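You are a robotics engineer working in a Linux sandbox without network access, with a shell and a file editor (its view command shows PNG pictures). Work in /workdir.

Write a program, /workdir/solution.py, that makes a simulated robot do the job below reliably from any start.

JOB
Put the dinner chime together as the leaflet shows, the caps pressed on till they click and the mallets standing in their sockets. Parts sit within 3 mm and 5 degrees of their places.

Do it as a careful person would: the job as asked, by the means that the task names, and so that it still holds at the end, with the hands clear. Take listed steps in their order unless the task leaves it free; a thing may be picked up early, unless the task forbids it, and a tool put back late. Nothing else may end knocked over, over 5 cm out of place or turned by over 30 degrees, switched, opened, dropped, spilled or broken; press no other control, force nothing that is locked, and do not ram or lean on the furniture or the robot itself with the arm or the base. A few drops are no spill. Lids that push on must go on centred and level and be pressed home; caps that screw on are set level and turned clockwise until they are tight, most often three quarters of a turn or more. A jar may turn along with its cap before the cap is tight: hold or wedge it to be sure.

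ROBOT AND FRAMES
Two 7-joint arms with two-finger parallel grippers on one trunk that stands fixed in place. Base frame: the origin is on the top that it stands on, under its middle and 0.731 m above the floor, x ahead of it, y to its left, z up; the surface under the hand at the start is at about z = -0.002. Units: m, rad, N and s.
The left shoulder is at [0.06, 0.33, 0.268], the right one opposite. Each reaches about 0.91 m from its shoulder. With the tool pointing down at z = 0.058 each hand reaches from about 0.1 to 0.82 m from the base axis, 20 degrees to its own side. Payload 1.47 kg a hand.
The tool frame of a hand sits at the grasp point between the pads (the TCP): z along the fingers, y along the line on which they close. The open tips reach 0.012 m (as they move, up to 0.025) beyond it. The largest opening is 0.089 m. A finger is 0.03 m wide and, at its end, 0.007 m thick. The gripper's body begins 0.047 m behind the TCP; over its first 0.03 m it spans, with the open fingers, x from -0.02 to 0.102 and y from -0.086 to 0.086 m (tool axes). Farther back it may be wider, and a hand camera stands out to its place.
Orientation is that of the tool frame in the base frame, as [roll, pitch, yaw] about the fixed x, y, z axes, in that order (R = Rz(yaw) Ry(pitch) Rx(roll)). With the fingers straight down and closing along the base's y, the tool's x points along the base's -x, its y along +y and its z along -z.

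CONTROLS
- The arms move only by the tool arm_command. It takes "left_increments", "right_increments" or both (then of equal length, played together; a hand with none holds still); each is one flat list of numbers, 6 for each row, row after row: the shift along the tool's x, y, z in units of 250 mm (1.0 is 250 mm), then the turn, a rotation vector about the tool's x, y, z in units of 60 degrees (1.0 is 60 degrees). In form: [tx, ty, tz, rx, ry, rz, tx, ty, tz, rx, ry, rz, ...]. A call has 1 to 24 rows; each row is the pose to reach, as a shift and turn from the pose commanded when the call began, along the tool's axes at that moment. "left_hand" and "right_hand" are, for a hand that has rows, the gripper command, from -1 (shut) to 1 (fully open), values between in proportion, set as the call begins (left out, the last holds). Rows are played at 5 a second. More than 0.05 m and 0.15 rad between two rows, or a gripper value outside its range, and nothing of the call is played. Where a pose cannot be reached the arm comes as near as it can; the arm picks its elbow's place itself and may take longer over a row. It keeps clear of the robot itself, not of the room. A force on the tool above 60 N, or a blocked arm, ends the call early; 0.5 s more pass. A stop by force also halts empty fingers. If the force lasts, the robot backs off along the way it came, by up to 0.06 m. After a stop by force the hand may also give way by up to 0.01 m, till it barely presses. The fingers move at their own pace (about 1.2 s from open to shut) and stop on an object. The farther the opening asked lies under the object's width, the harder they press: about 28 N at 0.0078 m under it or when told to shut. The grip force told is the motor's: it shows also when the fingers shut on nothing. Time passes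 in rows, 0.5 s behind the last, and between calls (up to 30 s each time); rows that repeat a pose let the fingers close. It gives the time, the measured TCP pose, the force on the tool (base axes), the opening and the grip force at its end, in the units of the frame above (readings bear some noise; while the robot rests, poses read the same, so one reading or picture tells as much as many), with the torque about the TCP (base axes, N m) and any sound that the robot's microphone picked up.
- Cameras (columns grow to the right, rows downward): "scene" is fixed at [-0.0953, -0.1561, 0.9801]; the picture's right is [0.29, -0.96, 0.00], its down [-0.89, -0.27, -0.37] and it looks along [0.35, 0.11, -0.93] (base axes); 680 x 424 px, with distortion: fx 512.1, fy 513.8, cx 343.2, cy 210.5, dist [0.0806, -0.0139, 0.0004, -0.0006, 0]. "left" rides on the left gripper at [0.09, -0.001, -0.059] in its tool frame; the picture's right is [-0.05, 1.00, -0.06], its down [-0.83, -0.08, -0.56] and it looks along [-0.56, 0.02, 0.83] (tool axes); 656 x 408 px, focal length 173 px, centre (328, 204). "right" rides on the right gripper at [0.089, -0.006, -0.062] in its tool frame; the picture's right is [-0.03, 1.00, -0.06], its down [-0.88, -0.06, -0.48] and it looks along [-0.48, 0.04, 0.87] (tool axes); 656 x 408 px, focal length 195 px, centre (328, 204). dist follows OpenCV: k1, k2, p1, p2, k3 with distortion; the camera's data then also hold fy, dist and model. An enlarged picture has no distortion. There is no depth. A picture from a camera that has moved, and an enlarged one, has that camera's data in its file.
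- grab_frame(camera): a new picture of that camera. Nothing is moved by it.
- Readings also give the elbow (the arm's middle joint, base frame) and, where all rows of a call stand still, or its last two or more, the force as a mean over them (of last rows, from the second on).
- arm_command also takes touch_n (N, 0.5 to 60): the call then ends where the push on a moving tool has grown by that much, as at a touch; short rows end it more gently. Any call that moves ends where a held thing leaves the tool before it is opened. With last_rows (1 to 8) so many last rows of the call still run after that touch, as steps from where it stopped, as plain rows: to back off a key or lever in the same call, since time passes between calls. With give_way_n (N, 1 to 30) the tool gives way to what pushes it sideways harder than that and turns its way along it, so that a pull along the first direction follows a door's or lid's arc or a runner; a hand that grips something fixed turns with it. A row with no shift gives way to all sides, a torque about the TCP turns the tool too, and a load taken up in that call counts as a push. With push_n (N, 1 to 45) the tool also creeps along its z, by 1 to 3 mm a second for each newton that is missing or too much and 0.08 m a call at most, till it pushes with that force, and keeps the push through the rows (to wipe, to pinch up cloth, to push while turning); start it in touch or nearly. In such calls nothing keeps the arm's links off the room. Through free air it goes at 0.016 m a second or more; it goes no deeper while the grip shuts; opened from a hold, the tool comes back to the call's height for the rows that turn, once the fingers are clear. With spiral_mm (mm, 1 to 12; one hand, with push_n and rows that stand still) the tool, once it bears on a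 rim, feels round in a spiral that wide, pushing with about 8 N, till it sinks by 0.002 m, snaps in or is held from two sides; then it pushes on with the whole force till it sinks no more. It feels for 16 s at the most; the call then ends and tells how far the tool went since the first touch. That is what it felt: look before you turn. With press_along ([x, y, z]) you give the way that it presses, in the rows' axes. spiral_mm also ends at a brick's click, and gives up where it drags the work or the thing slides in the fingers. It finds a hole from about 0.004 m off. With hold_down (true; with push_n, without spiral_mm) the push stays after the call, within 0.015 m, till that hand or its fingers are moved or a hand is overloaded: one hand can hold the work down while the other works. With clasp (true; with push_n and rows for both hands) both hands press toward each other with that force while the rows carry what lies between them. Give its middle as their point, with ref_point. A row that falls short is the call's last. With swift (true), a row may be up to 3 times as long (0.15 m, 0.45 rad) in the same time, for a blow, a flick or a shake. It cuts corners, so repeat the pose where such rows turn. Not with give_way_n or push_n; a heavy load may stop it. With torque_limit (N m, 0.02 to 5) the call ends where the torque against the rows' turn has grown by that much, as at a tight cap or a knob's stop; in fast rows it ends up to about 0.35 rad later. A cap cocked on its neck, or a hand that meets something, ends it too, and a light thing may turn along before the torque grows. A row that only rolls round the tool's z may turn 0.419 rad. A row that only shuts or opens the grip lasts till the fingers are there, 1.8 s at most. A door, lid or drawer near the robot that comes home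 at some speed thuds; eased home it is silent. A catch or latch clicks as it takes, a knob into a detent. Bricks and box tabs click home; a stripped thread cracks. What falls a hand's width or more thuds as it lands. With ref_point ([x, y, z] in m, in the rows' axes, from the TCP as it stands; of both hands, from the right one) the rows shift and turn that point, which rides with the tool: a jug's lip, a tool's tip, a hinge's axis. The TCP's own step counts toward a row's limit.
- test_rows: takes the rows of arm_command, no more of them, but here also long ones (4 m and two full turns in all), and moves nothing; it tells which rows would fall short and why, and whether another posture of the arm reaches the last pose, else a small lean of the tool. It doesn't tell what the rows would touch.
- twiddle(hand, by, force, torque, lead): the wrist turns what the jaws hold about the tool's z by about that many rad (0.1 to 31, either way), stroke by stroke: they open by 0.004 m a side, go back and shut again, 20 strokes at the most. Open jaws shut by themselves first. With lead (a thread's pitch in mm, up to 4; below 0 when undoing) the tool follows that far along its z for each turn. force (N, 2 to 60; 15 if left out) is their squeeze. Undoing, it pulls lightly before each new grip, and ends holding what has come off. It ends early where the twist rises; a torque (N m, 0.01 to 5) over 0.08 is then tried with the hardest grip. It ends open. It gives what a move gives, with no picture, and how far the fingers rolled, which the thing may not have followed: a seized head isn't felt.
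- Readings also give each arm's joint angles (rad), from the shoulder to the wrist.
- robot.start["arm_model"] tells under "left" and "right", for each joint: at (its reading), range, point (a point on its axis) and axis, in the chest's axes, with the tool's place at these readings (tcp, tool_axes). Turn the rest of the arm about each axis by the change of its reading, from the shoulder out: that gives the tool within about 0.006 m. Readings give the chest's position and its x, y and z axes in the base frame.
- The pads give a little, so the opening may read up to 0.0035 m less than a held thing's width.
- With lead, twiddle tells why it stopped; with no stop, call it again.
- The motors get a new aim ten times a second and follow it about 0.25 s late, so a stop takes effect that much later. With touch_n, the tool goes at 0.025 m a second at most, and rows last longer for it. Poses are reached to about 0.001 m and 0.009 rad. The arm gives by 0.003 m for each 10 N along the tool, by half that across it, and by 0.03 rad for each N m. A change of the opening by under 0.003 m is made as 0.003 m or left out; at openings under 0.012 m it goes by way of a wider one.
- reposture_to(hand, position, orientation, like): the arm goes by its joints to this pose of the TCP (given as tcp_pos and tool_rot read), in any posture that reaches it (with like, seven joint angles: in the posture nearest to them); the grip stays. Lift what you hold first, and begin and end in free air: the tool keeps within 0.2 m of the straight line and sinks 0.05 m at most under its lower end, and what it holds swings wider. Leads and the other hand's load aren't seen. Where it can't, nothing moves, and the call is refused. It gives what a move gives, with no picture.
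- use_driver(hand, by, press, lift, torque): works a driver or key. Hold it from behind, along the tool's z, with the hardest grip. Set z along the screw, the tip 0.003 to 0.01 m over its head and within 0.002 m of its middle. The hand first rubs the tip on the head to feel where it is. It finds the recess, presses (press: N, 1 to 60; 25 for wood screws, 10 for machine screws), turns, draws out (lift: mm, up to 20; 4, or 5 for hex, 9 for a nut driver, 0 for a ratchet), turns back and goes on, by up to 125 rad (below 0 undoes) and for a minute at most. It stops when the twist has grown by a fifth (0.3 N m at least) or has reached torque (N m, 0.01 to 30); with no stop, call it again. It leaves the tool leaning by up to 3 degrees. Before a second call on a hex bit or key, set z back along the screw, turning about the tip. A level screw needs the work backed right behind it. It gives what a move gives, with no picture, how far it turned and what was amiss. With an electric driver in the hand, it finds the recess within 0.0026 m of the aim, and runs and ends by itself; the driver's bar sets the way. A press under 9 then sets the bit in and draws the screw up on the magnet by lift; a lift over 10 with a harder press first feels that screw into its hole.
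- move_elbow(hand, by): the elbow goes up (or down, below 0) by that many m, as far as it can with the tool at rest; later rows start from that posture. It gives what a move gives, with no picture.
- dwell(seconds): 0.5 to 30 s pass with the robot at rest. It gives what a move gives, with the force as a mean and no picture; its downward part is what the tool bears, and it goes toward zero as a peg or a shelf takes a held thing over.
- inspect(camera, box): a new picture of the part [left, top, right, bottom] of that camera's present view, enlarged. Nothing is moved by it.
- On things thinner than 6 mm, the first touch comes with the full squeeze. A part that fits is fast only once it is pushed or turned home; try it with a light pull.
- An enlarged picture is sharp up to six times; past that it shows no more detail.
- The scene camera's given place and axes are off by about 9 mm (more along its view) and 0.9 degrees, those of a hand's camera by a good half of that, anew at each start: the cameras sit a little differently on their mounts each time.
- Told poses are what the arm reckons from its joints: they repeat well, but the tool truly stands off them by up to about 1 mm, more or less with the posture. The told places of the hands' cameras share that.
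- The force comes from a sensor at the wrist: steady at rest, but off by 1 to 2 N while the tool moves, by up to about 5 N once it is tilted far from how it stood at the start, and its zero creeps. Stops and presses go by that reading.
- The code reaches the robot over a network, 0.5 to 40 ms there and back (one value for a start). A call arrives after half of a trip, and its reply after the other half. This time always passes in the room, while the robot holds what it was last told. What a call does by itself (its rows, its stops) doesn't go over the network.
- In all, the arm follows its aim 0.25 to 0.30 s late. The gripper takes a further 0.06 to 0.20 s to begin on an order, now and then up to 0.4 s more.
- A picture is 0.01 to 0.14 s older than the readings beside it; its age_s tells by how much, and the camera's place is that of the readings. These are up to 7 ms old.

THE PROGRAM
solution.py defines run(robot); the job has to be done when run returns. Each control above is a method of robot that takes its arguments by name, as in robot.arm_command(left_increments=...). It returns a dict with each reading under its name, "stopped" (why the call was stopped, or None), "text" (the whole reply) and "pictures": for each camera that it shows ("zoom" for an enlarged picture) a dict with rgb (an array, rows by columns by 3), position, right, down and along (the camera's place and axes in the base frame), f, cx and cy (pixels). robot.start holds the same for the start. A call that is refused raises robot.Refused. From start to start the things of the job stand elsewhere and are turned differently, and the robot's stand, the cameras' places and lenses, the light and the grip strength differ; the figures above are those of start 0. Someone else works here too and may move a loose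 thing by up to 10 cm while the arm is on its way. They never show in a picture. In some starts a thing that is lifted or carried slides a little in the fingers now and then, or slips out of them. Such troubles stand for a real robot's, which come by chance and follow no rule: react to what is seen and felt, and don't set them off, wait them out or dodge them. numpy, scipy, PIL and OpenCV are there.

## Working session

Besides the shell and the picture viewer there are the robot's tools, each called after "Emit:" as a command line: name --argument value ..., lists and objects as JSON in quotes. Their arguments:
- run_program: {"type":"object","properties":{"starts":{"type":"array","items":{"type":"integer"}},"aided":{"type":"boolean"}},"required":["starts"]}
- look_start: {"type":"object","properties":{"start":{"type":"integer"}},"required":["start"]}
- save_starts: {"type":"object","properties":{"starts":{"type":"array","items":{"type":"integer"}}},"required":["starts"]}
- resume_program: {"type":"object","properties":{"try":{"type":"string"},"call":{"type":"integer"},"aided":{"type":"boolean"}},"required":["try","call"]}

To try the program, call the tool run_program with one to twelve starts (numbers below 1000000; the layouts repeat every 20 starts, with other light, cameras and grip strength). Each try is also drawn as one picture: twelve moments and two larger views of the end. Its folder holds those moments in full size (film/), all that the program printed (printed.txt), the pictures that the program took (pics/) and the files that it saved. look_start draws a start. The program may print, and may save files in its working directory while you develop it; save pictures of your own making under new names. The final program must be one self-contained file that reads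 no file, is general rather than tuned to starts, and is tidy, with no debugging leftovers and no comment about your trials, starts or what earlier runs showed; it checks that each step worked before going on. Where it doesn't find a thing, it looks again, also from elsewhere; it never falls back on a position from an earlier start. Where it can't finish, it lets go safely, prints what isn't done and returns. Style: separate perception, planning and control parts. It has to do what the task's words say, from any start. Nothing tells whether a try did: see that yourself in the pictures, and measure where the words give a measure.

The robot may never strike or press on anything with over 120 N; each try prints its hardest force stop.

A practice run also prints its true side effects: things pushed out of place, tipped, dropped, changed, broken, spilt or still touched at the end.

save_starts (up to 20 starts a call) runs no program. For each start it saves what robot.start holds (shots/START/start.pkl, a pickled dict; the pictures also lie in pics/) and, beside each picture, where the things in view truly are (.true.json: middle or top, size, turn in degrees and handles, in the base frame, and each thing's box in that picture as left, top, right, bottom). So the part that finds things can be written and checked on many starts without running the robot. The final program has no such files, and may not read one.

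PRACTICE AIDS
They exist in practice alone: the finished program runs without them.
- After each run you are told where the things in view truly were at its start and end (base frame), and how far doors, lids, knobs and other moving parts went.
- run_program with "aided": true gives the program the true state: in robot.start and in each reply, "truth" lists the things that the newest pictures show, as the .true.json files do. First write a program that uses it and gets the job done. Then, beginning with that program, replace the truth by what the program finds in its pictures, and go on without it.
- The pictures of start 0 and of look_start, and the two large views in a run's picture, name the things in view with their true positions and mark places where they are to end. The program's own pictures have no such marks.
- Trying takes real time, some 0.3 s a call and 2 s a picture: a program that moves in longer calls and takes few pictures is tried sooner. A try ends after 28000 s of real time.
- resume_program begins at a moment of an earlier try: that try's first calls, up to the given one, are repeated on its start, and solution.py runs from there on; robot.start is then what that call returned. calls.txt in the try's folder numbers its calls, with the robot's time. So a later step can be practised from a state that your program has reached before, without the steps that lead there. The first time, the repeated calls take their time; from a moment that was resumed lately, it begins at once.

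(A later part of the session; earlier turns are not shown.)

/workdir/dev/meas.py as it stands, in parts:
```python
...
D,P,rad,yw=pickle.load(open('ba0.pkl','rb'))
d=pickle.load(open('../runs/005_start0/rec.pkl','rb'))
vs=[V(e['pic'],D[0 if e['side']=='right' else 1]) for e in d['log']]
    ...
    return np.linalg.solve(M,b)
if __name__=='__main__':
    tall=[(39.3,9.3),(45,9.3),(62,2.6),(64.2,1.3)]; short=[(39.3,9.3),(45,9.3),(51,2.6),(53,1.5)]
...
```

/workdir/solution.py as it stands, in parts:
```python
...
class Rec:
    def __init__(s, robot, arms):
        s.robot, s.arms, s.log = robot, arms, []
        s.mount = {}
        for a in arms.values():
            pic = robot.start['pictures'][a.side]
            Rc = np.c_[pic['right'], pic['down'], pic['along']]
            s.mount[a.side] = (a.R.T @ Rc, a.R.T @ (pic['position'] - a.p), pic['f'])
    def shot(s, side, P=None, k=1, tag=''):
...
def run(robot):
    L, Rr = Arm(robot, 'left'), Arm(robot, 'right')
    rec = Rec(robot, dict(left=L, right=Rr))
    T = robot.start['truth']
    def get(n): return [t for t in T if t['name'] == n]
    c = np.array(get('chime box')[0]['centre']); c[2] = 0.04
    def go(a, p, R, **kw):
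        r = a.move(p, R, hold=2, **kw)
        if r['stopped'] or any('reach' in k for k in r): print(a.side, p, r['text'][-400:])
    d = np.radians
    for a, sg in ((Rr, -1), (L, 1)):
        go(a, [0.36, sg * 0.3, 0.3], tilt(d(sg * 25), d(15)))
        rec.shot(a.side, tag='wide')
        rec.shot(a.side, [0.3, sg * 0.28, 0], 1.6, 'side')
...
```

View /workdir/dev/a.png

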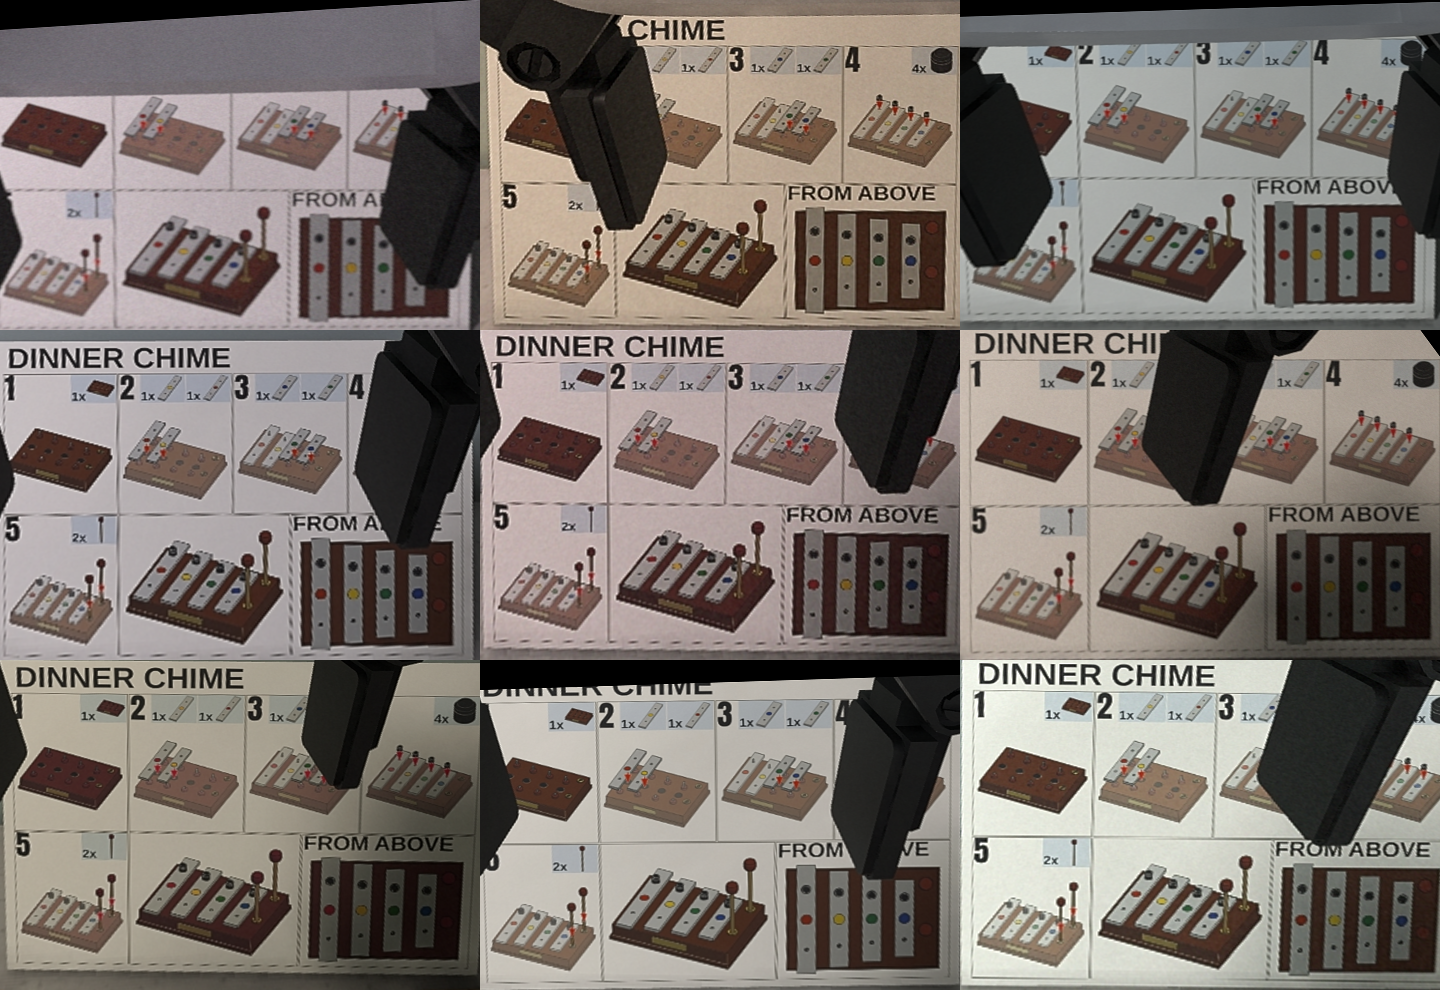

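```bash
mkdir -p /workdir/dev/src && cd /workdir/dev
cat > src/00_head.py <<'EOF'
"""Puts the dinner chime together: four tone bars, four caps and two mallets.

The file has four parts: the shapes of the kit and the hand, perception (pictures
to poses), planning (poses to tool paths) and control (moves, checks, retries).
Units are m, rad and N; places are in the base frame unless said otherwise.
"""
from dataclasses import dataclass, replace
from itertools import permutations, product

import cv2
import numpy as np
from scipy.ndimage import gaussian_filter1d
from scipy.spatial import cKDTree
from scipy.spatial.transform import Rotation

MM = 0.001
DEG = np.pi / 180
EX, EY, UP = np.eye(3)


# =============================================================================
# Shapes
# =============================================================================

def unit(v):
    return v / np.maximum(np.linalg.norm(v, axis=-1, keepdims=True), 1e-12)


def turn(vector):
    """The rotation matrix of a rotation vector."""
    return Rotation.from_rotvec(vector).as_matrix()


def turn_of(matrix):
    """The rotation vector of a rotation matrix."""
    return Rotation.from_matrix(matrix).as_rotvec()


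def swing(a, b):
    """The least rotation that takes the unit vector a to b."""
    axis = np.cross(a, b)
    if np.linalg.norm(axis) < 1e-9:
        axis = np.cross(a, EX if abs(a[0]) < 0.9 else EY)
    return turn(unit(axis) * np.arccos(np.clip(a @ b, -1, 1)))


def compass(n):
    """n level unit vectors, evenly spread."""
    angles = np.arange(n) * 2 * np.pi / n
    return np.column_stack([np.cos(angles), np.sin(angles), np.zeros(n)])


@dataclass(frozen=True, eq=False)
class Pose:
    p: np.ndarray
    R: np.ndarray

    def outer(self, points):
        """Points of this frame, told in the frame that it stands in."""
        return self.p + np.asarray(points) @ self.R.T

    def inner(self, points):
        return (np.asarray(points) - self.p) @ self.R

    def carrying(self, other):
        """A pose or part of this frame, told in the frame that it stands in."""
        return replace(other, p=self.outer(other.p), R=self.R @ other.R)

    def seeing(self, other):
        return replace(other, p=self.inner(other.p), R=self.R.T @ other.R)

    def shifted(self, by):
        return replace(self, p=self.p + by)


@dataclass(frozen=True, eq=False)
class Part(Pose):
    """A part of the kit. Its drawing is stretched by `wide` in x and y, by `tall` in z."""
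    kind: str = ''
    wide: float = 1.0
    tall: float = 1.0
    match: float = 0.0

    @property
    def stretch(self):
        return np.array([self.wide, self.wide, self.tall]) * MM

    def at(self, drawing_points):
        """Where points of the part's drawing are."""
        return self.outer(np.asarray(drawing_points) * self.stretch)


# The drawings are in mm. Box: origin in the middle of its top, y toward the tall pins.
BOX_HALF = (118, 85)
BOX_HEIGHT = 44
FELT_TOP, SHORT_PIN_TOP, TALL_PIN_TOP = 6, 15, 25
SOCKETS = ((100, 60, 2), (100, -20, 2))
SOCKET_DEPTH = 32
# Bars, in the leaflet's order: origin in the middle of the spotted face, x along them.
# Their holes fit only the pair of pins that stands at their slot's x.
BAR_LENGTH = {'red': 190, 'yellow': 168, 'green': 150, 'blue': 134}
SLOT_X = {'red': -90, 'yellow': -38, 'green': 14, 'blue': 66}
HOLE_X = {colour: 0.276 * length for colour, length in BAR_LENGTH.items()}
BAR_WIDTH, BAR_THICK = 30, 8
# Turned parts, as (z, radius). Cap: origin in its middle, open toward -z.
# Mallet: origin at the end of its shaft.
CAP = ((-7.5, 8), (5, 8), (7.5, 6))
SHAFT = ((0, 2.8), (1.5, 4), (136, 4))
HEAD = ((136, 7), (139, 10.7), (148, 12), (157, 10.7), (160, 6))
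HEAD_Z = 148


def finger_reach(width):
    """How far the finger tips stand beyond the TCP at this opening."""
    return np.sqrt(0.055 ** 2 - (width / 2 - 0.009) ** 2) - 0.030


def hand_blocks(width):
    """The hand as blocks (low corner, high corner) in the tool frame, finger ends first."""
    tip, gap = finger_reach(width), width / 2
    finger = [((-0.015, gap, tip - 0.038), (0.015, gap + 0.007, tip)),
              ((-0.008, gap + 0.005, tip - 0.052), (0.008, gap + 0.017, tip - 0.006)),
              ((-0.015, gap, -0.047), (0.015, gap + 0.022, tip - 0.040)),
              ((-0.015, gap, -0.062), (0.015, gap + 0.050, tip - 0.058))]
    blocks = []
    for low, high in finger:
        blocks += [(low, high), ((low[0], -high[1], low[2]), (high[0], -low[1], high[2]))]
    return np.array(blocks + [((-0.021, -0.053, -0.080), (0.021, 0.053, -0.047))])


EOF
cat > src/10_perception.py <<'EOF'
# =============================================================================
# Perception: cameras
# =============================================================================

WORK_AREA = ((0.0, -0.66), (0.62, 0.62))


def camera_pose(picture):
    u, _, vt = np.linalg.svd(np.column_stack([picture[k] for k in ('right', 'down', 'along')]))
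    return Pose(np.array(picture['position'], float), u @ vt)


class Camera:
    """A hand's camera: its mount as told, the error of that, and its white balance."""

    def __init__(self, picture, tool):
        self.told_mount = tool.seeing(camera_pose(picture))
        self.f = picture['f']
        self.size = np.array(picture['rgb'].shape[1::-1])
        self.error = np.zeros(6)
        self.white = np.ones(3, np.float32)

    def corrected(self, told):
        return told.carrying(Pose(self.error[:3], turn(self.error[3:])))

    @property
    def mount(self):
        return self.corrected(self.told_mount)

    def window(self, tool, points):
        """The box of the picture that holds these points, for enlarging."""
        q = self.mount.inner(tool.inner(points))
        uv = np.clip(self.size / 2 + self.f * q[:, :2] / np.maximum(q[:, 2:], 0.01), 0, self.size)
        share = np.clip((np.ptp(uv, axis=0) / self.size).max(), 1 / 6, 1)
        half = share * self.size / 2
        middle = np.clip((uv.min(0) + uv.max(0)) / 2, half, self.size - half)
        return [int(round(x)) for x in np.r_[middle - half, middle + half]]

    def balance(self, view):
        """Takes the commonest tint of the work top for white."""
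        colours, seen = view.sample(view.rgb.astype(np.float32), level_grid(*WORK_AREA, 0, 0.005))
        colours = colours[seen] + 1
        colours = colours[(colours.min(1) > np.median(colours.min(1))) & (colours.max(1) < 250)]
        if len(colours) > 100:
            self.white = np.median(colours / colours.mean(1, keepdims=True), axis=0)


def tint(name, colours):
    """How strongly these colours show the named material; higher is more so."""
    r, g, b = np.moveaxis(colours, -1, 0)
    total = r + g + b + 25
    if name == 'dark':
        return -0.2 * np.log(colours.max(-1) + 12) - 0.6 * np.ptp(colours, axis=-1) / total
    if name == 'grey':
        return -np.ptp(colours, axis=-1) / total
    return {'red': lambda: r - np.maximum(g, b), 'yellow': lambda: np.minimum(r, g) - b,
            'green': lambda: g - np.maximum(r, b), 'blue': lambda: b - np.maximum(r, g)}[name]() / total


class View:
    """A picture of a hand's camera, with what is needed to measure in it."""

    def __init__(self, picture, camera, tool, width):
        self.rgb, self.camera, self.tool, self.width = picture['rgb'], camera, tool, width
        self.told = camera_pose(picture)
        self.f = picture['f']
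        self.centre = np.array([picture['cx'], picture['cy']]) - 0.5
        self.refresh()

    def refresh(self):
        """Takes over the camera's present calibration."""
        self.eye = self.camera.corrected(self.told)
        self.image = cv2.GaussianBlur(self.rgb.astype(np.float32), (0, 0), 0.7) / self.camera.white
        self.open = np.ones(self.rgb.shape[:2], np.uint8)
        for low, high in hand_blocks(self.width):
            self.cover(self.tool.outer(list(product(*zip(low - 0.7 * MM, high + 0.7 * MM)))))

    def cover(self, points):
        """Marks as hidden what lies behind the convex hull of these points."""
        points = points[self.eye.inner(points)[:, 2] > 0.005]
        if len(points) > 2:
            cv2.fillConvexPoly(self.open, cv2.convexHull(self.project(points).round().astype(np.int32)), 0)

    def project(self, points):
        q = self.eye.inner(points)
        return self.centre + self.f * q[..., :2] / np.maximum(q[..., 2:], 1e-3)

    def on_level(self, uv, z):
        ray = self.eye.R @ np.append((uv - self.centre) / self.f, 1)
        return self.eye.p + ray * (z - self.eye.p[2]) / ray[2]

    def pixels_per_metre(self, point):
        return self.f / max(self.eye.inner(point)[2], 0.03)

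    def read(self, image, uv):
        """The image's values at a grid of pixels, and whether these are in plain sight."""
        uv = np.clip(uv, -1e4, 1e4).astype(np.float32)
        return (cv2.remap(image, uv, None, cv2.INTER_LINEAR, borderMode=cv2.BORDER_REPLICATE),
                cv2.remap(self.open, uv, None, cv2.INTER_NEAREST) > 0)

    def sample(self, image, points):
        return self.read(image, self.project(points))

    def tint_at(self, name, points):
        """The named tint at a grid of points; NaN where they are hidden."""
        colours, seen = self.sample(self.image, points)
        return np.where(seen, tint(name, colours), np.nan)


def level_grid(low, high, z, step):
    x, y = np.meshgrid(np.arange(low[0], high[0], step), np.arange(low[1], high[1], step))
    return np.stack([x, y, np.full_like(x, z)], axis=-1)


# =============================================================================
# Perception: fitting a part's outline to the edges in pictures
# =============================================================================
# An outline is a list of strokes: (drawing points, points just ahead of them on
# the stroke, a point inside, the tint that is stronger inside or None).

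def circle_stroke(centre, radius, name, n=32):
    rim = compass(n) * radius
    return centre + rim, centre + rim @ turn(0.02 * UP).T, np.array(centre, float), name


def face_strokes(part, view, half, name):
    """The edges of a part's top face behind which its sides are hidden."""
    eye = part.inner(view.eye.p) / part.stretch
    strokes = []
    for axis, sign in product((0, 1), (1, -1)):
        if half[axis] - sign * eye[axis] > (0.15 if part.kind == 'box' else 0.02) * eye[2]:
            along = np.eye(3)[1 - axis]
            span = np.linspace(-0.9, 0.9, max(8, int(half[1 - axis] / 4))) * half[1 - axis]
            points = sign * half[axis] * np.eye(3)[axis] + span[:, None] * along
            strokes.append((points, points + 0.2 * along, np.zeros(3), name))
    return strokes


def turned_points(profile, n=48):
    return np.concatenate([compass(n) * radius + z * UP for z, radius in profile])


def silhouette_stroke(part, view, profile, name, n):
    """The silhouette of a convex turned shape."""
    points = turned_points(profile)
    uv = view.project(part.at(points))
    hull = cv2.convexHull(uv.astype(np.float32), returnPoints=False).ravel()
    hull = np.append(hull, hull[0])
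    way = np.append(0, np.cumsum(np.linalg.norm(np.diff(points[hull], axis=0), axis=1) ** 0.8))
    marks = np.arange(n) / n * way[-1]
    here, ahead = (np.column_stack([np.interp(m, way, c) for c in points[hull].T])
                   for m in (marks, marks + 0.05))
    return here, ahead, points.mean(0), name


def outline(part, view, covered=()):
    """A part's strokes in this view; `covered` names the box's slots that bear a bar."""
    if part.kind == 'box':
        strokes = [circle_stroke(socket, 10, 'yellow') for socket in SOCKETS]
        strokes += [circle_stroke((x, 0, 0), 10.8, 'grey') for c, x in SLOT_X.items() if c not in covered]
        eye = part.inner(view.eye.p) / part.stretch
        for points, ahead, inside, name in face_strokes(part, view, BOX_HALF, 'red'):
            free = np.ones(len(points), bool)
            for colour, z in product(covered, (FELT_TOP, FELT_TOP + BAR_THICK)):
                x, y, _ = (points + (eye - points) * z / eye[2]).T
                free &= (abs(x - SLOT_X[colour]) > BAR_WIDTH / 2 + 3) | (abs(y) > BAR_LENGTH[colour] / 2 + 4)
            if free.any():
                strokes.append((points[free], ahead[free], inside, name))
        return strokes
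    if part.kind == 'cap':
        return [silhouette_stroke(part, view, CAP, 'dark', 80)]
    if part.kind == 'mallet':
        points, ahead, inside, name = silhouette_stroke(part, view, SHAFT, 'yellow', 140)
        free = points[:, 2] < SHAFT[-1][0] - 10
        return [(points[free], ahead[free], inside, name), silhouette_stroke(part, view, HEAD, 'red', 40)]
    holes = [circle_stroke((sign * HOLE_X[part.kind], 0, 0), 3.3, None, 24) for sign in (1, -1)]
    return ([circle_stroke((0, 0, 0), 9, part.kind)] + holes
            + face_strokes(part, view, (BAR_LENGTH[part.kind] / 2, BAR_WIDTH / 2), None))


def trace_edges(part, view, strokes, reach):
    """Seeks an edge within `reach` across each point of the strokes.

    Gives, for the points in plain sight, the drawing points, the edges' pixels, the
    outward normals in the picture and whether an edge was found.
    """
    span = max(2.5, reach * view.pixels_per_metre(part.p))
    offsets = np.arange(-np.ceil(span) - 3, np.ceil(span) + 3.1, 0.5)
    traced = []
    for points, ahead, inside, name in strokes:
        uv = view.project(part.at(points))
        along = unit(view.project(part.at(ahead)) - uv)
        normal = along[:, ::-1] * (1, -1)
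        normal *= np.where(np.sum(normal * (uv - view.project(part.at(inside))), axis=1) < 0, -1, 1)[:, None]
        grid = uv[:, None] + normal[:, None] * offsets[:, None]
        colours = np.mean([view.read(view.image, grid + k * along[:, None])[0] for k in (-1, 0, 1)], axis=0)
        seen = view.read(view.image, grid)[1]
        slope = np.linalg.norm(gaussian_filter1d(colours, 1.5, axis=1, order=1), axis=2)
        strength = slope / (np.linalg.norm(colours.mean(1), axis=1)[:, None] + 20)
        merit = strength * np.exp(-0.5 * (offsets / span) ** 2)
        if name:
            level = tint(name, colours)
            merit *= np.clip((np.roll(level, 5, axis=1) - np.roll(level, -5, axis=1)) / 0.04, 0, 1)
        merit *= (strength >= np.roll(strength, 1, axis=1)) & (strength > np.roll(strength, -1, axis=1))
        merit *= (abs(offsets) <= span) & np.roll(seen, 4, axis=1) & np.roll(seen, -4, axis=1)
        rows, best = np.arange(len(uv)), np.clip(merit.argmax(1), 1, len(offsets) - 2)
        before, peak, after = (strength[rows, best + k] for k in (-1, 0, 1))
        offset = offsets[best] + 0.25 * (after - before) / np.maximum(2 * peak - before - after, 1e-9)
        found = merit[rows, best] > 0.006
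        plain = seen[:, abs(offsets) <= 2].all(1)
        edge = uv + normal * np.where(found, offset, 0)[:, None]
        traced.append((points[plain], edge[plain], normal[plain], found[plain]))
    return [np.concatenate(column) for column in zip(*traced)]


def fit(part, views, doubt, reaches=(3 * MM, 1.5 * MM, 0.8 * MM), covered=(), axes=np.eye(3),
        prior=None, camera=None, hints=None):
    """Moves a part till its outline lies on the edges in the views.

    `doubt` tells how far it may be from `prior` (itself, if none is given): three shifts
    and three turns along `axes`, then its two stretches. Each view may be off a little by
    itself. With `camera`, that camera's error is fitted too, and `hints` tell where each
    view shows the part to begin with. The result's `match` is the share of the outline in
    sight that lies on an edge.
    """
    prior = prior or part
    n = 14 if camera else 8
    spread = list(doubt) + ([4 * MM] * 3 + [0.6 * DEG] * 3 if camera else [])
    for view in views:
        spread += [0.25 * MM * view.pixels_per_metre(part.p)] * 2 + [0.4]
    spread = np.maximum(spread, 1e-7)
    x = np.zeros(len(spread))
    x[:8] = np.r_[(part.p - prior.p) @ axes, turn_of(part.R @ prior.R.T) @ axes,
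                  part.wide - prior.wide, part.tall - prior.tall]
    if camera:
        x[8:14] = camera.error

    def posed(x):
        if camera:
            camera.error = x[8:14].copy()
            for view in views:
                view.eye = camera.corrected(view.told)
        return replace(prior, p=prior.p + axes @ x[:3], R=turn(axes @ x[3:6]) @ prior.R,
                       wide=prior.wide + x[6], tall=prior.tall + x[7])

    def misses(x):
        now = posed(x)
        return np.concatenate([np.sum((view.project(now.at(points)) + own[:2] - edge) * normal, axis=1) + own[2]
                               for view, (points, edge, normal, _), own
                               in zip(views, traces, x[n:].reshape(-1, 3))])

    for k, reach in enumerate(reaches):
        guesses = hints if hints and k == 0 else [posed(x)] * len(views)
        traces = [trace_edges(guess, view, outline(guess, view, covered), reach)
                  for guess, view in zip(guesses, views)]
        found = np.concatenate([trace[3] for trace in traces])
        if found.sum() < 12:
            return replace(part, match=0.0)
        fine = np.concatenate([np.full(len(trace[3]), max(0.6, 0.15 * MM * view.pixels_per_metre(part.p)))
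                               for trace, view in zip(traces, views)])
        for _ in range(5):
            miss = misses(x)
            tolerance = np.maximum(fine, 1.5 * np.median(abs(miss[found])))
            weight = found / (1 + (miss / tolerance) ** 2) / fine ** 2
            slopes = np.column_stack([(misses(x + 0.01 * step) - miss) / 0.01 for step in np.diag(spread)])
            normal_matrix = slopes.T @ (slopes * weight[:, None]) + np.eye(len(x))
            x = x - spread * np.linalg.solve(normal_matrix, slopes.T @ (weight * miss) + x / spread)
    return replace(posed(x), match=float(np.mean(found & (abs(misses(x)) < 2 * fine))))


# =============================================================================
# Perception: finding the parts
# =============================================================================

def round_things(view, name, z, inner, outer, least, area=WORK_AREA, gaps=1):
    """Places at height z where a tint is stronger at the radius `inner` than at `outer`,
    all round but for `gaps` of twelve directions; the clearest come first."""
    step = 1.25 * MM
    grid = level_grid(*area, z, step)
    colours, seen = view.sample(view.image, grid)
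    level = tint(name, cv2.GaussianBlur(colours, (0, 0), 0.9))

    def ring(image, radius):
        return np.array([np.roll(image, np.round(-d[1::-1] * radius / step).astype(int), (0, 1))
                         for d in compass(12)])

    contrast = np.where(ring(seen, outer), ring(level, inner) - ring(level, outer), -1).astype(np.float32)
    worst = np.partition(contrast, gaps, axis=0)[gaps]
    score = cv2.GaussianBlur(np.maximum(worst, 0) * seen, (0, 0), 1.2)
    rows, columns = np.nonzero((score == cv2.dilate(score, np.ones((11, 11)))) & (score > least))
    order = np.argsort(-score[rows, columns])[:14]
    return grid[rows[order], columns[order]]


def find_box(view, like=None, covered=()):
    """The chime box, known by its two brass sockets and its row of sound holes or bars."""
    z = like.p[2] if like else BOX_HEIGHT * MM - 0.004
    rings = round_things(view, 'yellow', z + 2 * MM, 7.5 * MM, 14 * MM, 0.02, gaps=2)
    span = np.subtract(*SOCKETS)
    wood = np.array([[(x, y, 0) for x in (-64, -12, 40, 104) for y in (-74, -48, 20)]])
    best = None
    for a, b in permutations(rings, 2):
        wide = np.linalg.norm(a - b) / (np.linalg.norm(span) * MM)
        if not 0.8 < wide < 1.3:
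            continue
        box = Part(np.zeros(3), turn(UP * (np.arctan2(*(a - b)[1::-1]) - np.pi / 2)), 'box', wide,
                   like.tall if like else 1.0)
        box = box.shifted(a - box.at(SOCKETS[0]))
        if np.mean(view.tint_at('red', box.at(wood)) > 0.03) < 0.5:
            continue
        doubt = (0.01, 0.01, 1 * MM, 0, 0, 0.1, 0.002 if like else 0.1, 0)
        box = fit(box, [view], doubt, (5 * MM, 3 * MM, 1.5 * MM), covered,
                  prior=replace(box, wide=like.wide) if like else None)
        if box.match > (best.match if best else 0.5):
            best = box
    return best


def find_bars(view, colour, kit, z, area=WORK_AREA):
    """Bars that lie about at height z: a spot of this colour on metal, between two holes."""
    bars = []
    ways = compass(240)[:120]
    for spot in round_things(view, colour, z, 5 * MM, 12.5 * MM * kit.wide, 0.025, area)[:5]:
        holes = spot + np.stack([ways, -ways], axis=1) * HOLE_X[colour] * MM * kit.wide
        beside = np.max([view.tint_at('dark', holes + d * 8 * MM) for d in compass(6)], axis=0)
        depth = np.nan_to_num(view.tint_at('dark', holes) - beside)
        way = ways[np.argmax(gaussian_filter1d(depth.min(1) + 0.3 * depth.sum(1), 1, mode='wrap'))]
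        bar = Part(spot, swing(EX, way), colour, kit.wide, kit.tall)
        bars.append(fit(bar, [view], (0.01, 0.01, 0.01, 2 * DEG, 2 * DEG, 0.1, 0.001, 0)))
    return sorted((bar for bar in bars if bar.match > 0.6), key=lambda bar: -bar.match)


def find_mallets(view, kit, z, area=WORK_AREA):
    """Lying mallets with their axes about at height z: a red head on a pale wooden shaft."""
    mallets = []
    ways = compass(360)
    aside = np.cross(UP, ways)[:, None] * 8 * MM
    for head in round_things(view, 'red', z, 6 * MM, 17 * MM * kit.wide, 0.04, area, gaps=3)[:8]:
        shaft = head + ways[:, None] * np.linspace(20, HEAD_Z - 8, 40)[:, None] * MM * kit.tall
        ridge = view.tint_at('yellow', shaft) - np.maximum(view.tint_at('yellow', shaft + aside),
                                                           view.tint_at('yellow', shaft - aside))
        score = gaussian_filter1d(np.clip(np.nan_to_num(ridge) / 0.06, 0, 1).mean(1), 1, mode='wrap')
        if score.max() > 0.4:
            mallet = Part(np.zeros(3), swing(UP, -ways[score.argmax()]), 'mallet', kit.wide, kit.tall)
            mallet = mallet.shifted(head - mallet.at((0, 0, HEAD_Z)))
            mallets.append(fit(with_shaft_end(mallet, view), [view], (0.01, 0.01, 0.004, 0.02, 0.02, 0.1, 0, 0.05)))
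    return sorted((mallet for mallet in mallets if mallet.match > 0.55), key=lambda mallet: -mallet.match)


def with_shaft_end(mallet, view):
    """The mallet, stretched from its head to where the wood of its shaft ends."""
    head, lengths = mallet.at((0, 0, HEAD_Z)), np.arange(0.10, 0.20, 0.5 * MM)
    wood = view.tint_at('yellow', (head - lengths[:, None] * mallet.R[:, 2])[None])[0]
    if np.isnan(wood[:24]).any():
        return mallet
    ends = np.flatnonzero(gaussian_filter1d(wood, 1.5)[24:] < 0.3 * np.median(wood[:24]))
    if not len(ends):
        return mallet
    length = lengths[24 + ends[0]]
    return replace(mallet, p=head - length * mallet.R[:, 2], tall=length / (HEAD_Z * MM))


def find_caps(view, kit, z, area=WORK_AREA):
    """Things with their middles about at height z that are black and the size of a cap."""
    caps = []
    for place in round_things(view, 'dark', z, 4 * MM, 14 * MM * kit.wide, 0.035, area, gaps=3):
        cap = fit(Part(place, np.eye(3), 'cap', kit.wide, kit.tall), [view], (0.01, 0.01, 0.003, 0, 0, 0, 0, 0))
        inside = cap.at([compass(8) * 4])
        if cap.match > 0.5 and np.mean(view.tint_at('grey', inside) > -0.08) > 0.7:
            caps.append(cap)
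    return sorted(caps, key=lambda cap: -cap.match)


EOF
cat > off.py <<'EOF'
import pickle, glob, time, sys, warnings
src=''.join(open(f).read() for f in sorted(glob.glob('/workdir/dev/src/[0-8]*.py')))
open('/workdir/dev/sol.py','w').write(src)
sys.path.insert(0,'/workdir/dev')
from sol import *
def load(path):
    d=pickle.load(open(path,'rb')); cams={}; views=[]
    for side,(Rm,tm,f) in d['mount'].items():
        pic=dict(right=Rm[:,0],down=Rm[:,1],along=Rm[:,2],position=tm,f=f,rgb=np.zeros((408,656,3)))
        cams[side]=Camera(pic,Pose(np.zeros(3),np.eye(3)))
    for e in d['log']:
        if 'read' not in e: continue
        s=e['side']; r=e['read'][s]
        tool=Pose(np.array(r[s+'_tcp_pos']),Rotation.from_euler('xyz',r[s+'_tool_rot']).as_matrix())
        v=View(e['pic'],cams[s],tool,r[s+'_width']); v.tag=e['tag']; v.side=s; views.append(v)
    return d,cams,views
def draw(v,parts=(),covered=(),gamma=.7,mask=True):
    im=(255*np.clip(v.rgb/v.camera.white/255,0,1)**gamma).astype(np.uint8)[:,:,::-1].copy()
    if mask: im[cv2.morphologyEx(v.open,cv2.MORPH_GRADIENT,np.ones((2,2)))>0]=(255,0,255)
    for p in parts:
        if p is None: continue
        for st in outline(p,v,covered):
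            for q in v.project(p.at(st[0])).round().astype(int):
                if 0<=q[0]<im.shape[1] and 0<=q[1]<im.shape[0]: im[q[1],q[0]]=(0,255,0)
    return im
def sheet(ims,cols,name='/workdir/dev/a.png',scale=1):
    ims=[cv2.resize(i,None,fx=scale,fy=scale,interpolation=cv2.INTER_AREA) for i in ims]
    while len(ims)%cols: ims.append(ims[0]*0)
    cv2.imwrite(name,np.vstack([np.hstack(ims[k:k+cols]) for k in range(0,len(ims),cols)]))
def yaw(p): return np.degrees(np.arctan2(p.R[1,0],p.R[0,0]))
np.set_printoptions(suppress=True,linewidth=200,precision=3)
EOF
cat > t1.py <<'EOF'
from off import *
for s in map(int,sys.argv[1:]):
    t0=time.time()
    d,cams,views=load(f'../runs/007_start{s}/rec.pkl')
    T=d['truth']; tb=[t for t in T if t['name']=='chime box'][0]; h=[t for t in T if t['name']=='chime mallet'][0]['size'][2]/.16
    print('==',s,tb['centre'][:2],tb['yaw'],round(tb['size'][0]/.244,3),'top',round(tb['foot_top_z'][0]*1000+44*h,1),'h',round(h,3))
    for side in('left','right'):
        if s in(5,6) and side=='right': continue
        vs=[v for v in views if v.side==side]
        cams[side].balance([v for v in vs if v.tag=='wide'][1])
        for v in vs: v.refresh()
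        b0=find_box([v for v in vs if v.tag=='wide'][1])
        cal=[v for v in vs if v.tag=='cal']; hints=[find_box(v) for v in cal]
        print(side,'white',cams[side].white,'wide',b0 and round(b0.match,2),[b and round(b.match,2) for b in hints])
        cal,hints=zip(*[(v,b) for v,b in zip(cal,hints) if b])
        box=fit(hints[0],cal,(.02,.02,.02,0,0,.1,.1,0),(2*MM,2*MM,1*MM),camera=cams[side],hints=hints)
        for v in vs: v.refresh()
        print('   ',box.p*1000,round(yaw(box),2),round(box.wide,4),round(box.match,2),cams[side].error*1000)
        kit=replace(box,tall=h); table=box.p[2]-.044*h
        for v in [v for v in vs if v.tag=='side']:
            def err(p,name,c=None):
                e=min(((p.p if c is None else c)-t['centre'] for t in T if name in t['name']),key=np.linalg.norm); return f'{p.match:.2f}{np.round(e*1000).astype(int)}'
            if side=='left': print('    bars',[[err(b,c+' spot') for b in find_bars(v,c,kit,table+.02)] for c in BAR_LENGTH])
            else:
                print('    caps',[err(c,'cap') for c in find_caps(v,kit,table+.011)])
                print('    mal',[(err(m,'chime mallet',m.at((0,0,80))),round(float(m.tall),3)) for m in find_mallets(v,replace(kit,tall=1),table+.019)])
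    pickle.dump(({k:(c.error,c.white) for k,c in cams.items()},kit),open(f'cal{s}.pkl','wb'))
    print('t',round(time.time()-t0))
EOF
python3 t1.py 0 1 2
```

```text
== 0 [0.324, -0.02] -86.0 0.984 top 39.8 h 0.95
left white [0.96  1.052 0.989] wide 0.97 [1.0, 1.0, 0.94, None]
    [324.917 -19.51   39.408] -85.49 0.9839 0.98 [-0.549  3.361 -0.372 -3.053 -3.287 -6.651]
    bars [['1.00[0 0 5]'], ['1.00[0 0 6]'], [], ['1.00[0 0 5]', '0.72[ 102 -230    6]']]
    bars [['1.00[0 0 4]', '0.63[-15 -51   2]'], ['1.00[ 3 -1 10]'], ['1.00[ 1 -1  5]'], []]
right white [1.055 1.001 0.944] wide 0.99 [0.99, 1.0, 0.92, 0.9]
    [323.796 -19.633  38.766] -85.47 0.9823 0.97 [ -2.444   3.001  -2.556 -10.74   10.421   3.947]
    caps ['1.00[-1  0 -3]', '1.00[ 0  1 -3]', '0.96[ 0 -1  3]', '0.78[ 1  1 -3]', '0.62[ 22 215   1]', '0.61[ 26 158   2]', '0.60[ 30 101   3]', '0.51[ 17 274  -2]']
    mal [('0.90[ 0  1 -1]', 0.96), ('0.90[ 1  1 -2]', 0.959), ('0.75[1 1 0]', 0.7), ('0.59[5 1 1]', 0.794)]
    caps ['0.95[-1 -1 -3]', '0.84[ 0  0 -3]', '0.81[-1  0 -3]', '0.64[ 5 -8  1]', '0.57[-140  -28   -4]', '0.53[ 15 204   4]', '0.53[21 89  5]', '0.51[ 19 146   6]', '0.51[-176  212   -4]']
    mal [('0.93[ 0  0 -1]', 0.956), ('0.92[ 0  0 -2]', 0.957)]
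t 4
== 1 [0.258, 0.034] -173.0 0.988 top 46.1 h 1.094
left white [1.002 0.988 1.01 ] wide 0.99 [None, 0.81, 1.0, 0.92]
    [257.528  33.851  45.441] -172.59 0.9942 0.97 [ -1.368   0.349  -7.237 -11.727 -17.071   0.36 ]
    bars [['0.98[-1  1  5]'], ['1.00[-1  0  5]'], ['1.00[-1  0  4]'], ['1.00[-1 -1  7]', '0.64[-148 -216   17]']]
    bars [['1.00[-1  2  5]'], ['1.00[-1  0  5]', '0.64[-240 -271   15]'], ['1.00[-1  0  5]', '0.66[-201 -337   -2]'], ['1.00[0 0 5]', '0.64[-103 -209   10]', '0.62[-161 -217    4]']]
right white [0.977 1.008 1.015] wide None [None, 0.91, 0.98, 0.97]
    [258.655  33.86   46.169] -172.75 0.988 0.95 [-1.93  -0.11   1.564 -0.591 -5.065  4.402]
    caps ['0.99[ 2  0 -3]', '0.72[ 4 -7  3]', '0.70[ 0 -2  4]', '0.55[ -72 -237   -4]']
    mal [('0.90[ 0  1 -1]', 1.1), ('0.88[ 1 -1 -3]', 1.108), ('0.77[-5  1  0]', 0.839), ('0.74[-2  0  0]', 0.804)]
    caps ['0.80[ 1 -1 -3]', '0.64[ 3 -9  1]', '0.56[-112  196    0]', '0.55[  6 211   1]', '0.55[-53 204   1]', '0.53[-236   97    2]']
    mal [('0.90[ 0 -1 -3]', 1.106), ('0.89[-1 -1 -2]', 1.104), ('0.79[-2 -1 -2]', 0.79), ('0.76[-18  -1  -2]', 0.89)]
t 4
== 2 [0.338, 0.044] -84.0 0.943 top 35.5 h 0.988
left white [1.069 1.002 0.93 ] wide 0.98 [0.99, 0.99, 0.84, None]
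    [337.991  43.259  35.021] -84.08 0.9377 0.94 [ 3.423  0.14  -9.934  3.941  4.151 -5.791]
    bars [['1.00[ 0 -1  4]', '0.63[ 268 -457    1]'], ['1.00[ 0 -1  5]'], ['1.00[-1  0  4]', '0.60[   7 -188    0]'], ['1.00[-1  0  4]', '0.64[   5 -130   18]', '0.62[  15 -239    8]']]
    bars [['1.00[1 1 2]'], ['1.00[ 1 -1  4]'], ['1.00[0 0 4]', '0.71[  14 -285    4]'], ['0.62[   9 -177   28]']]
right white [1.046 1.026 0.927] wide None [1.0, 0.99, 1.0, 0.97]
    [338.638  43.538  35.45 ] -83.55 0.9467 0.99 [-2.727  1.368  8.748 -5.9   -0.062  0.926]
    caps ['1.00[-1  0  3]', '1.00[ 2  3 -3]', '1.00[ 0  2 -3]', '1.00[-1  0  3]', '0.62[ 20 117   1]', '0.51[ 15 174  -3]']
    mal [('0.90[1 1 0]', 0.996), ('0.90[-1  2  2]', 0.994)]
    caps ['1.00[ 0 -1  3]', '1.00[-1  0  3]', '0.97[ 2  0 -3]', '0.97[-1  0 -3]', '0.68[-52  24   2]', '0.66[ 13 104   5]', '0.51[-171 -182    3]']
    mal [('0.94[ 0  0 -1]', 0.999), ('0.94[ 1 -1 -1]', 0.999), ('0.62[-1 -1 -1]', 1.028)]
t 4
```

```bash
cd /workdir/dev && cat > t2.py <<'EOF'
from off import *
cal,kit=pickle.load(open('cal0.pkl','rb'))
D=pickle.load(open('ba0.pkl','rb'))[0]
def L(p,cal=cal,ba=True):
    d,cams,views=load(p)
    for k,c in cams.items(): c.error,c.white=cal[k]
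    if ba: cams['right'].error,cams['left'].error=D
    for v in views: v.refresh()
    return views
if __name__=='__main__':
    vs=L('../runs/005_start0/rec.pkl'); v7=L('../runs/007_start0/rec.pkl')
    v=vs[10]; b=find_bars(v,'red',kit,0.053); print([(x.p,x.match) for x in b])
    ims=[draw(v,b[:1]),draw(vs[13]),draw(vs[19]),draw(vs[20])]
    for v,im in ((vs[19],ims[2]),(vs[20],ims[3])):
        d=pickle.load(open('../runs/005_start0/rec.pkl','rb'))['log'][vs.index(v)]['read']['right']
        tool=Pose(np.array(d['right_tcp_pos']),Rotation.from_euler('xyz',d['right_tool_rot']).as_matrix())
        for lo,hi in hand_blocks(d['right_width']):
            cv2.polylines(im,[cv2.convexHull(v.project(tool.outer(list(product(*zip(lo,hi))))).round().astype(np.int32))],True,(0,255,255))
        cv2.circle(im,tuple(v.project(tool.outer(vs[13].camera.mount.p)).astype(int)),3,(0,0,255),-1)
        cv2.circle(im,tuple(v.project(tool.outer([.102,0,-.047])).astype(int)),3,(255,0,0),-1)
    v=[v for v in v7 if v.side=='left' and v.tag=='cal'][3]; ims.append(draw(v,[kit]))
    print(round_things(v,'yellow',.042,7.5*MM,14*MM,0.005,gaps=2))
    v=[v for v in v7 if v.side=='left' and v.tag=='side'][0]; ims.append(draw(v,[b for c in BAR_LENGTH for b in find_bars(v,c,kit,.018)]))
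    print(round_things(v,'green',.018,5*MM,12.5*MM,0.005))
    sheet(ims,2)
EOF
python3 t2.py
```

```text
[(array([0.308, 0.072, 0.053]), 0.9769230769230769), (array([ 0.346, -0.071,  0.053]), 0.6794871794871795)]
[[0.259 0.145 0.042]
 [0.238 0.261 0.042]
 [0.191 0.099 0.042]
 [0.306 0.215 0.042]
 [0.239 0.212 0.042]
 [0.216 0.099 0.042]
 [0.309 0.162 0.042]
 [0.205 0.097 0.042]
 [0.273 0.1   0.042]
 [0.199 0.286 0.042]
 [0.361 0.291 0.042]
 [0.364 0.105 0.042]
 [0.241 0.122 0.042]
 [0.348 0.104 0.042]]
[[ 0.323  0.002  0.018]
 [ 0.328 -0.051  0.018]
 [ 0.319  0.056  0.018]
 [ 0.376 -0.068  0.018]
 [ 0.362 -0.028  0.018]
 [ 0.301  0.029  0.018]
 [ 0.379  0.054  0.018]
 [ 0.278  0.032  0.018]
 [ 0.306 -0.076  0.018]
 [ 0.384  0.024  0.018]
 [ 0.304 -0.033  0.018]
 [ 0.379 -0.011  0.018]
 [ 0.343  0.034  0.018]
 [ 0.5   -0.031  0.018]]
```

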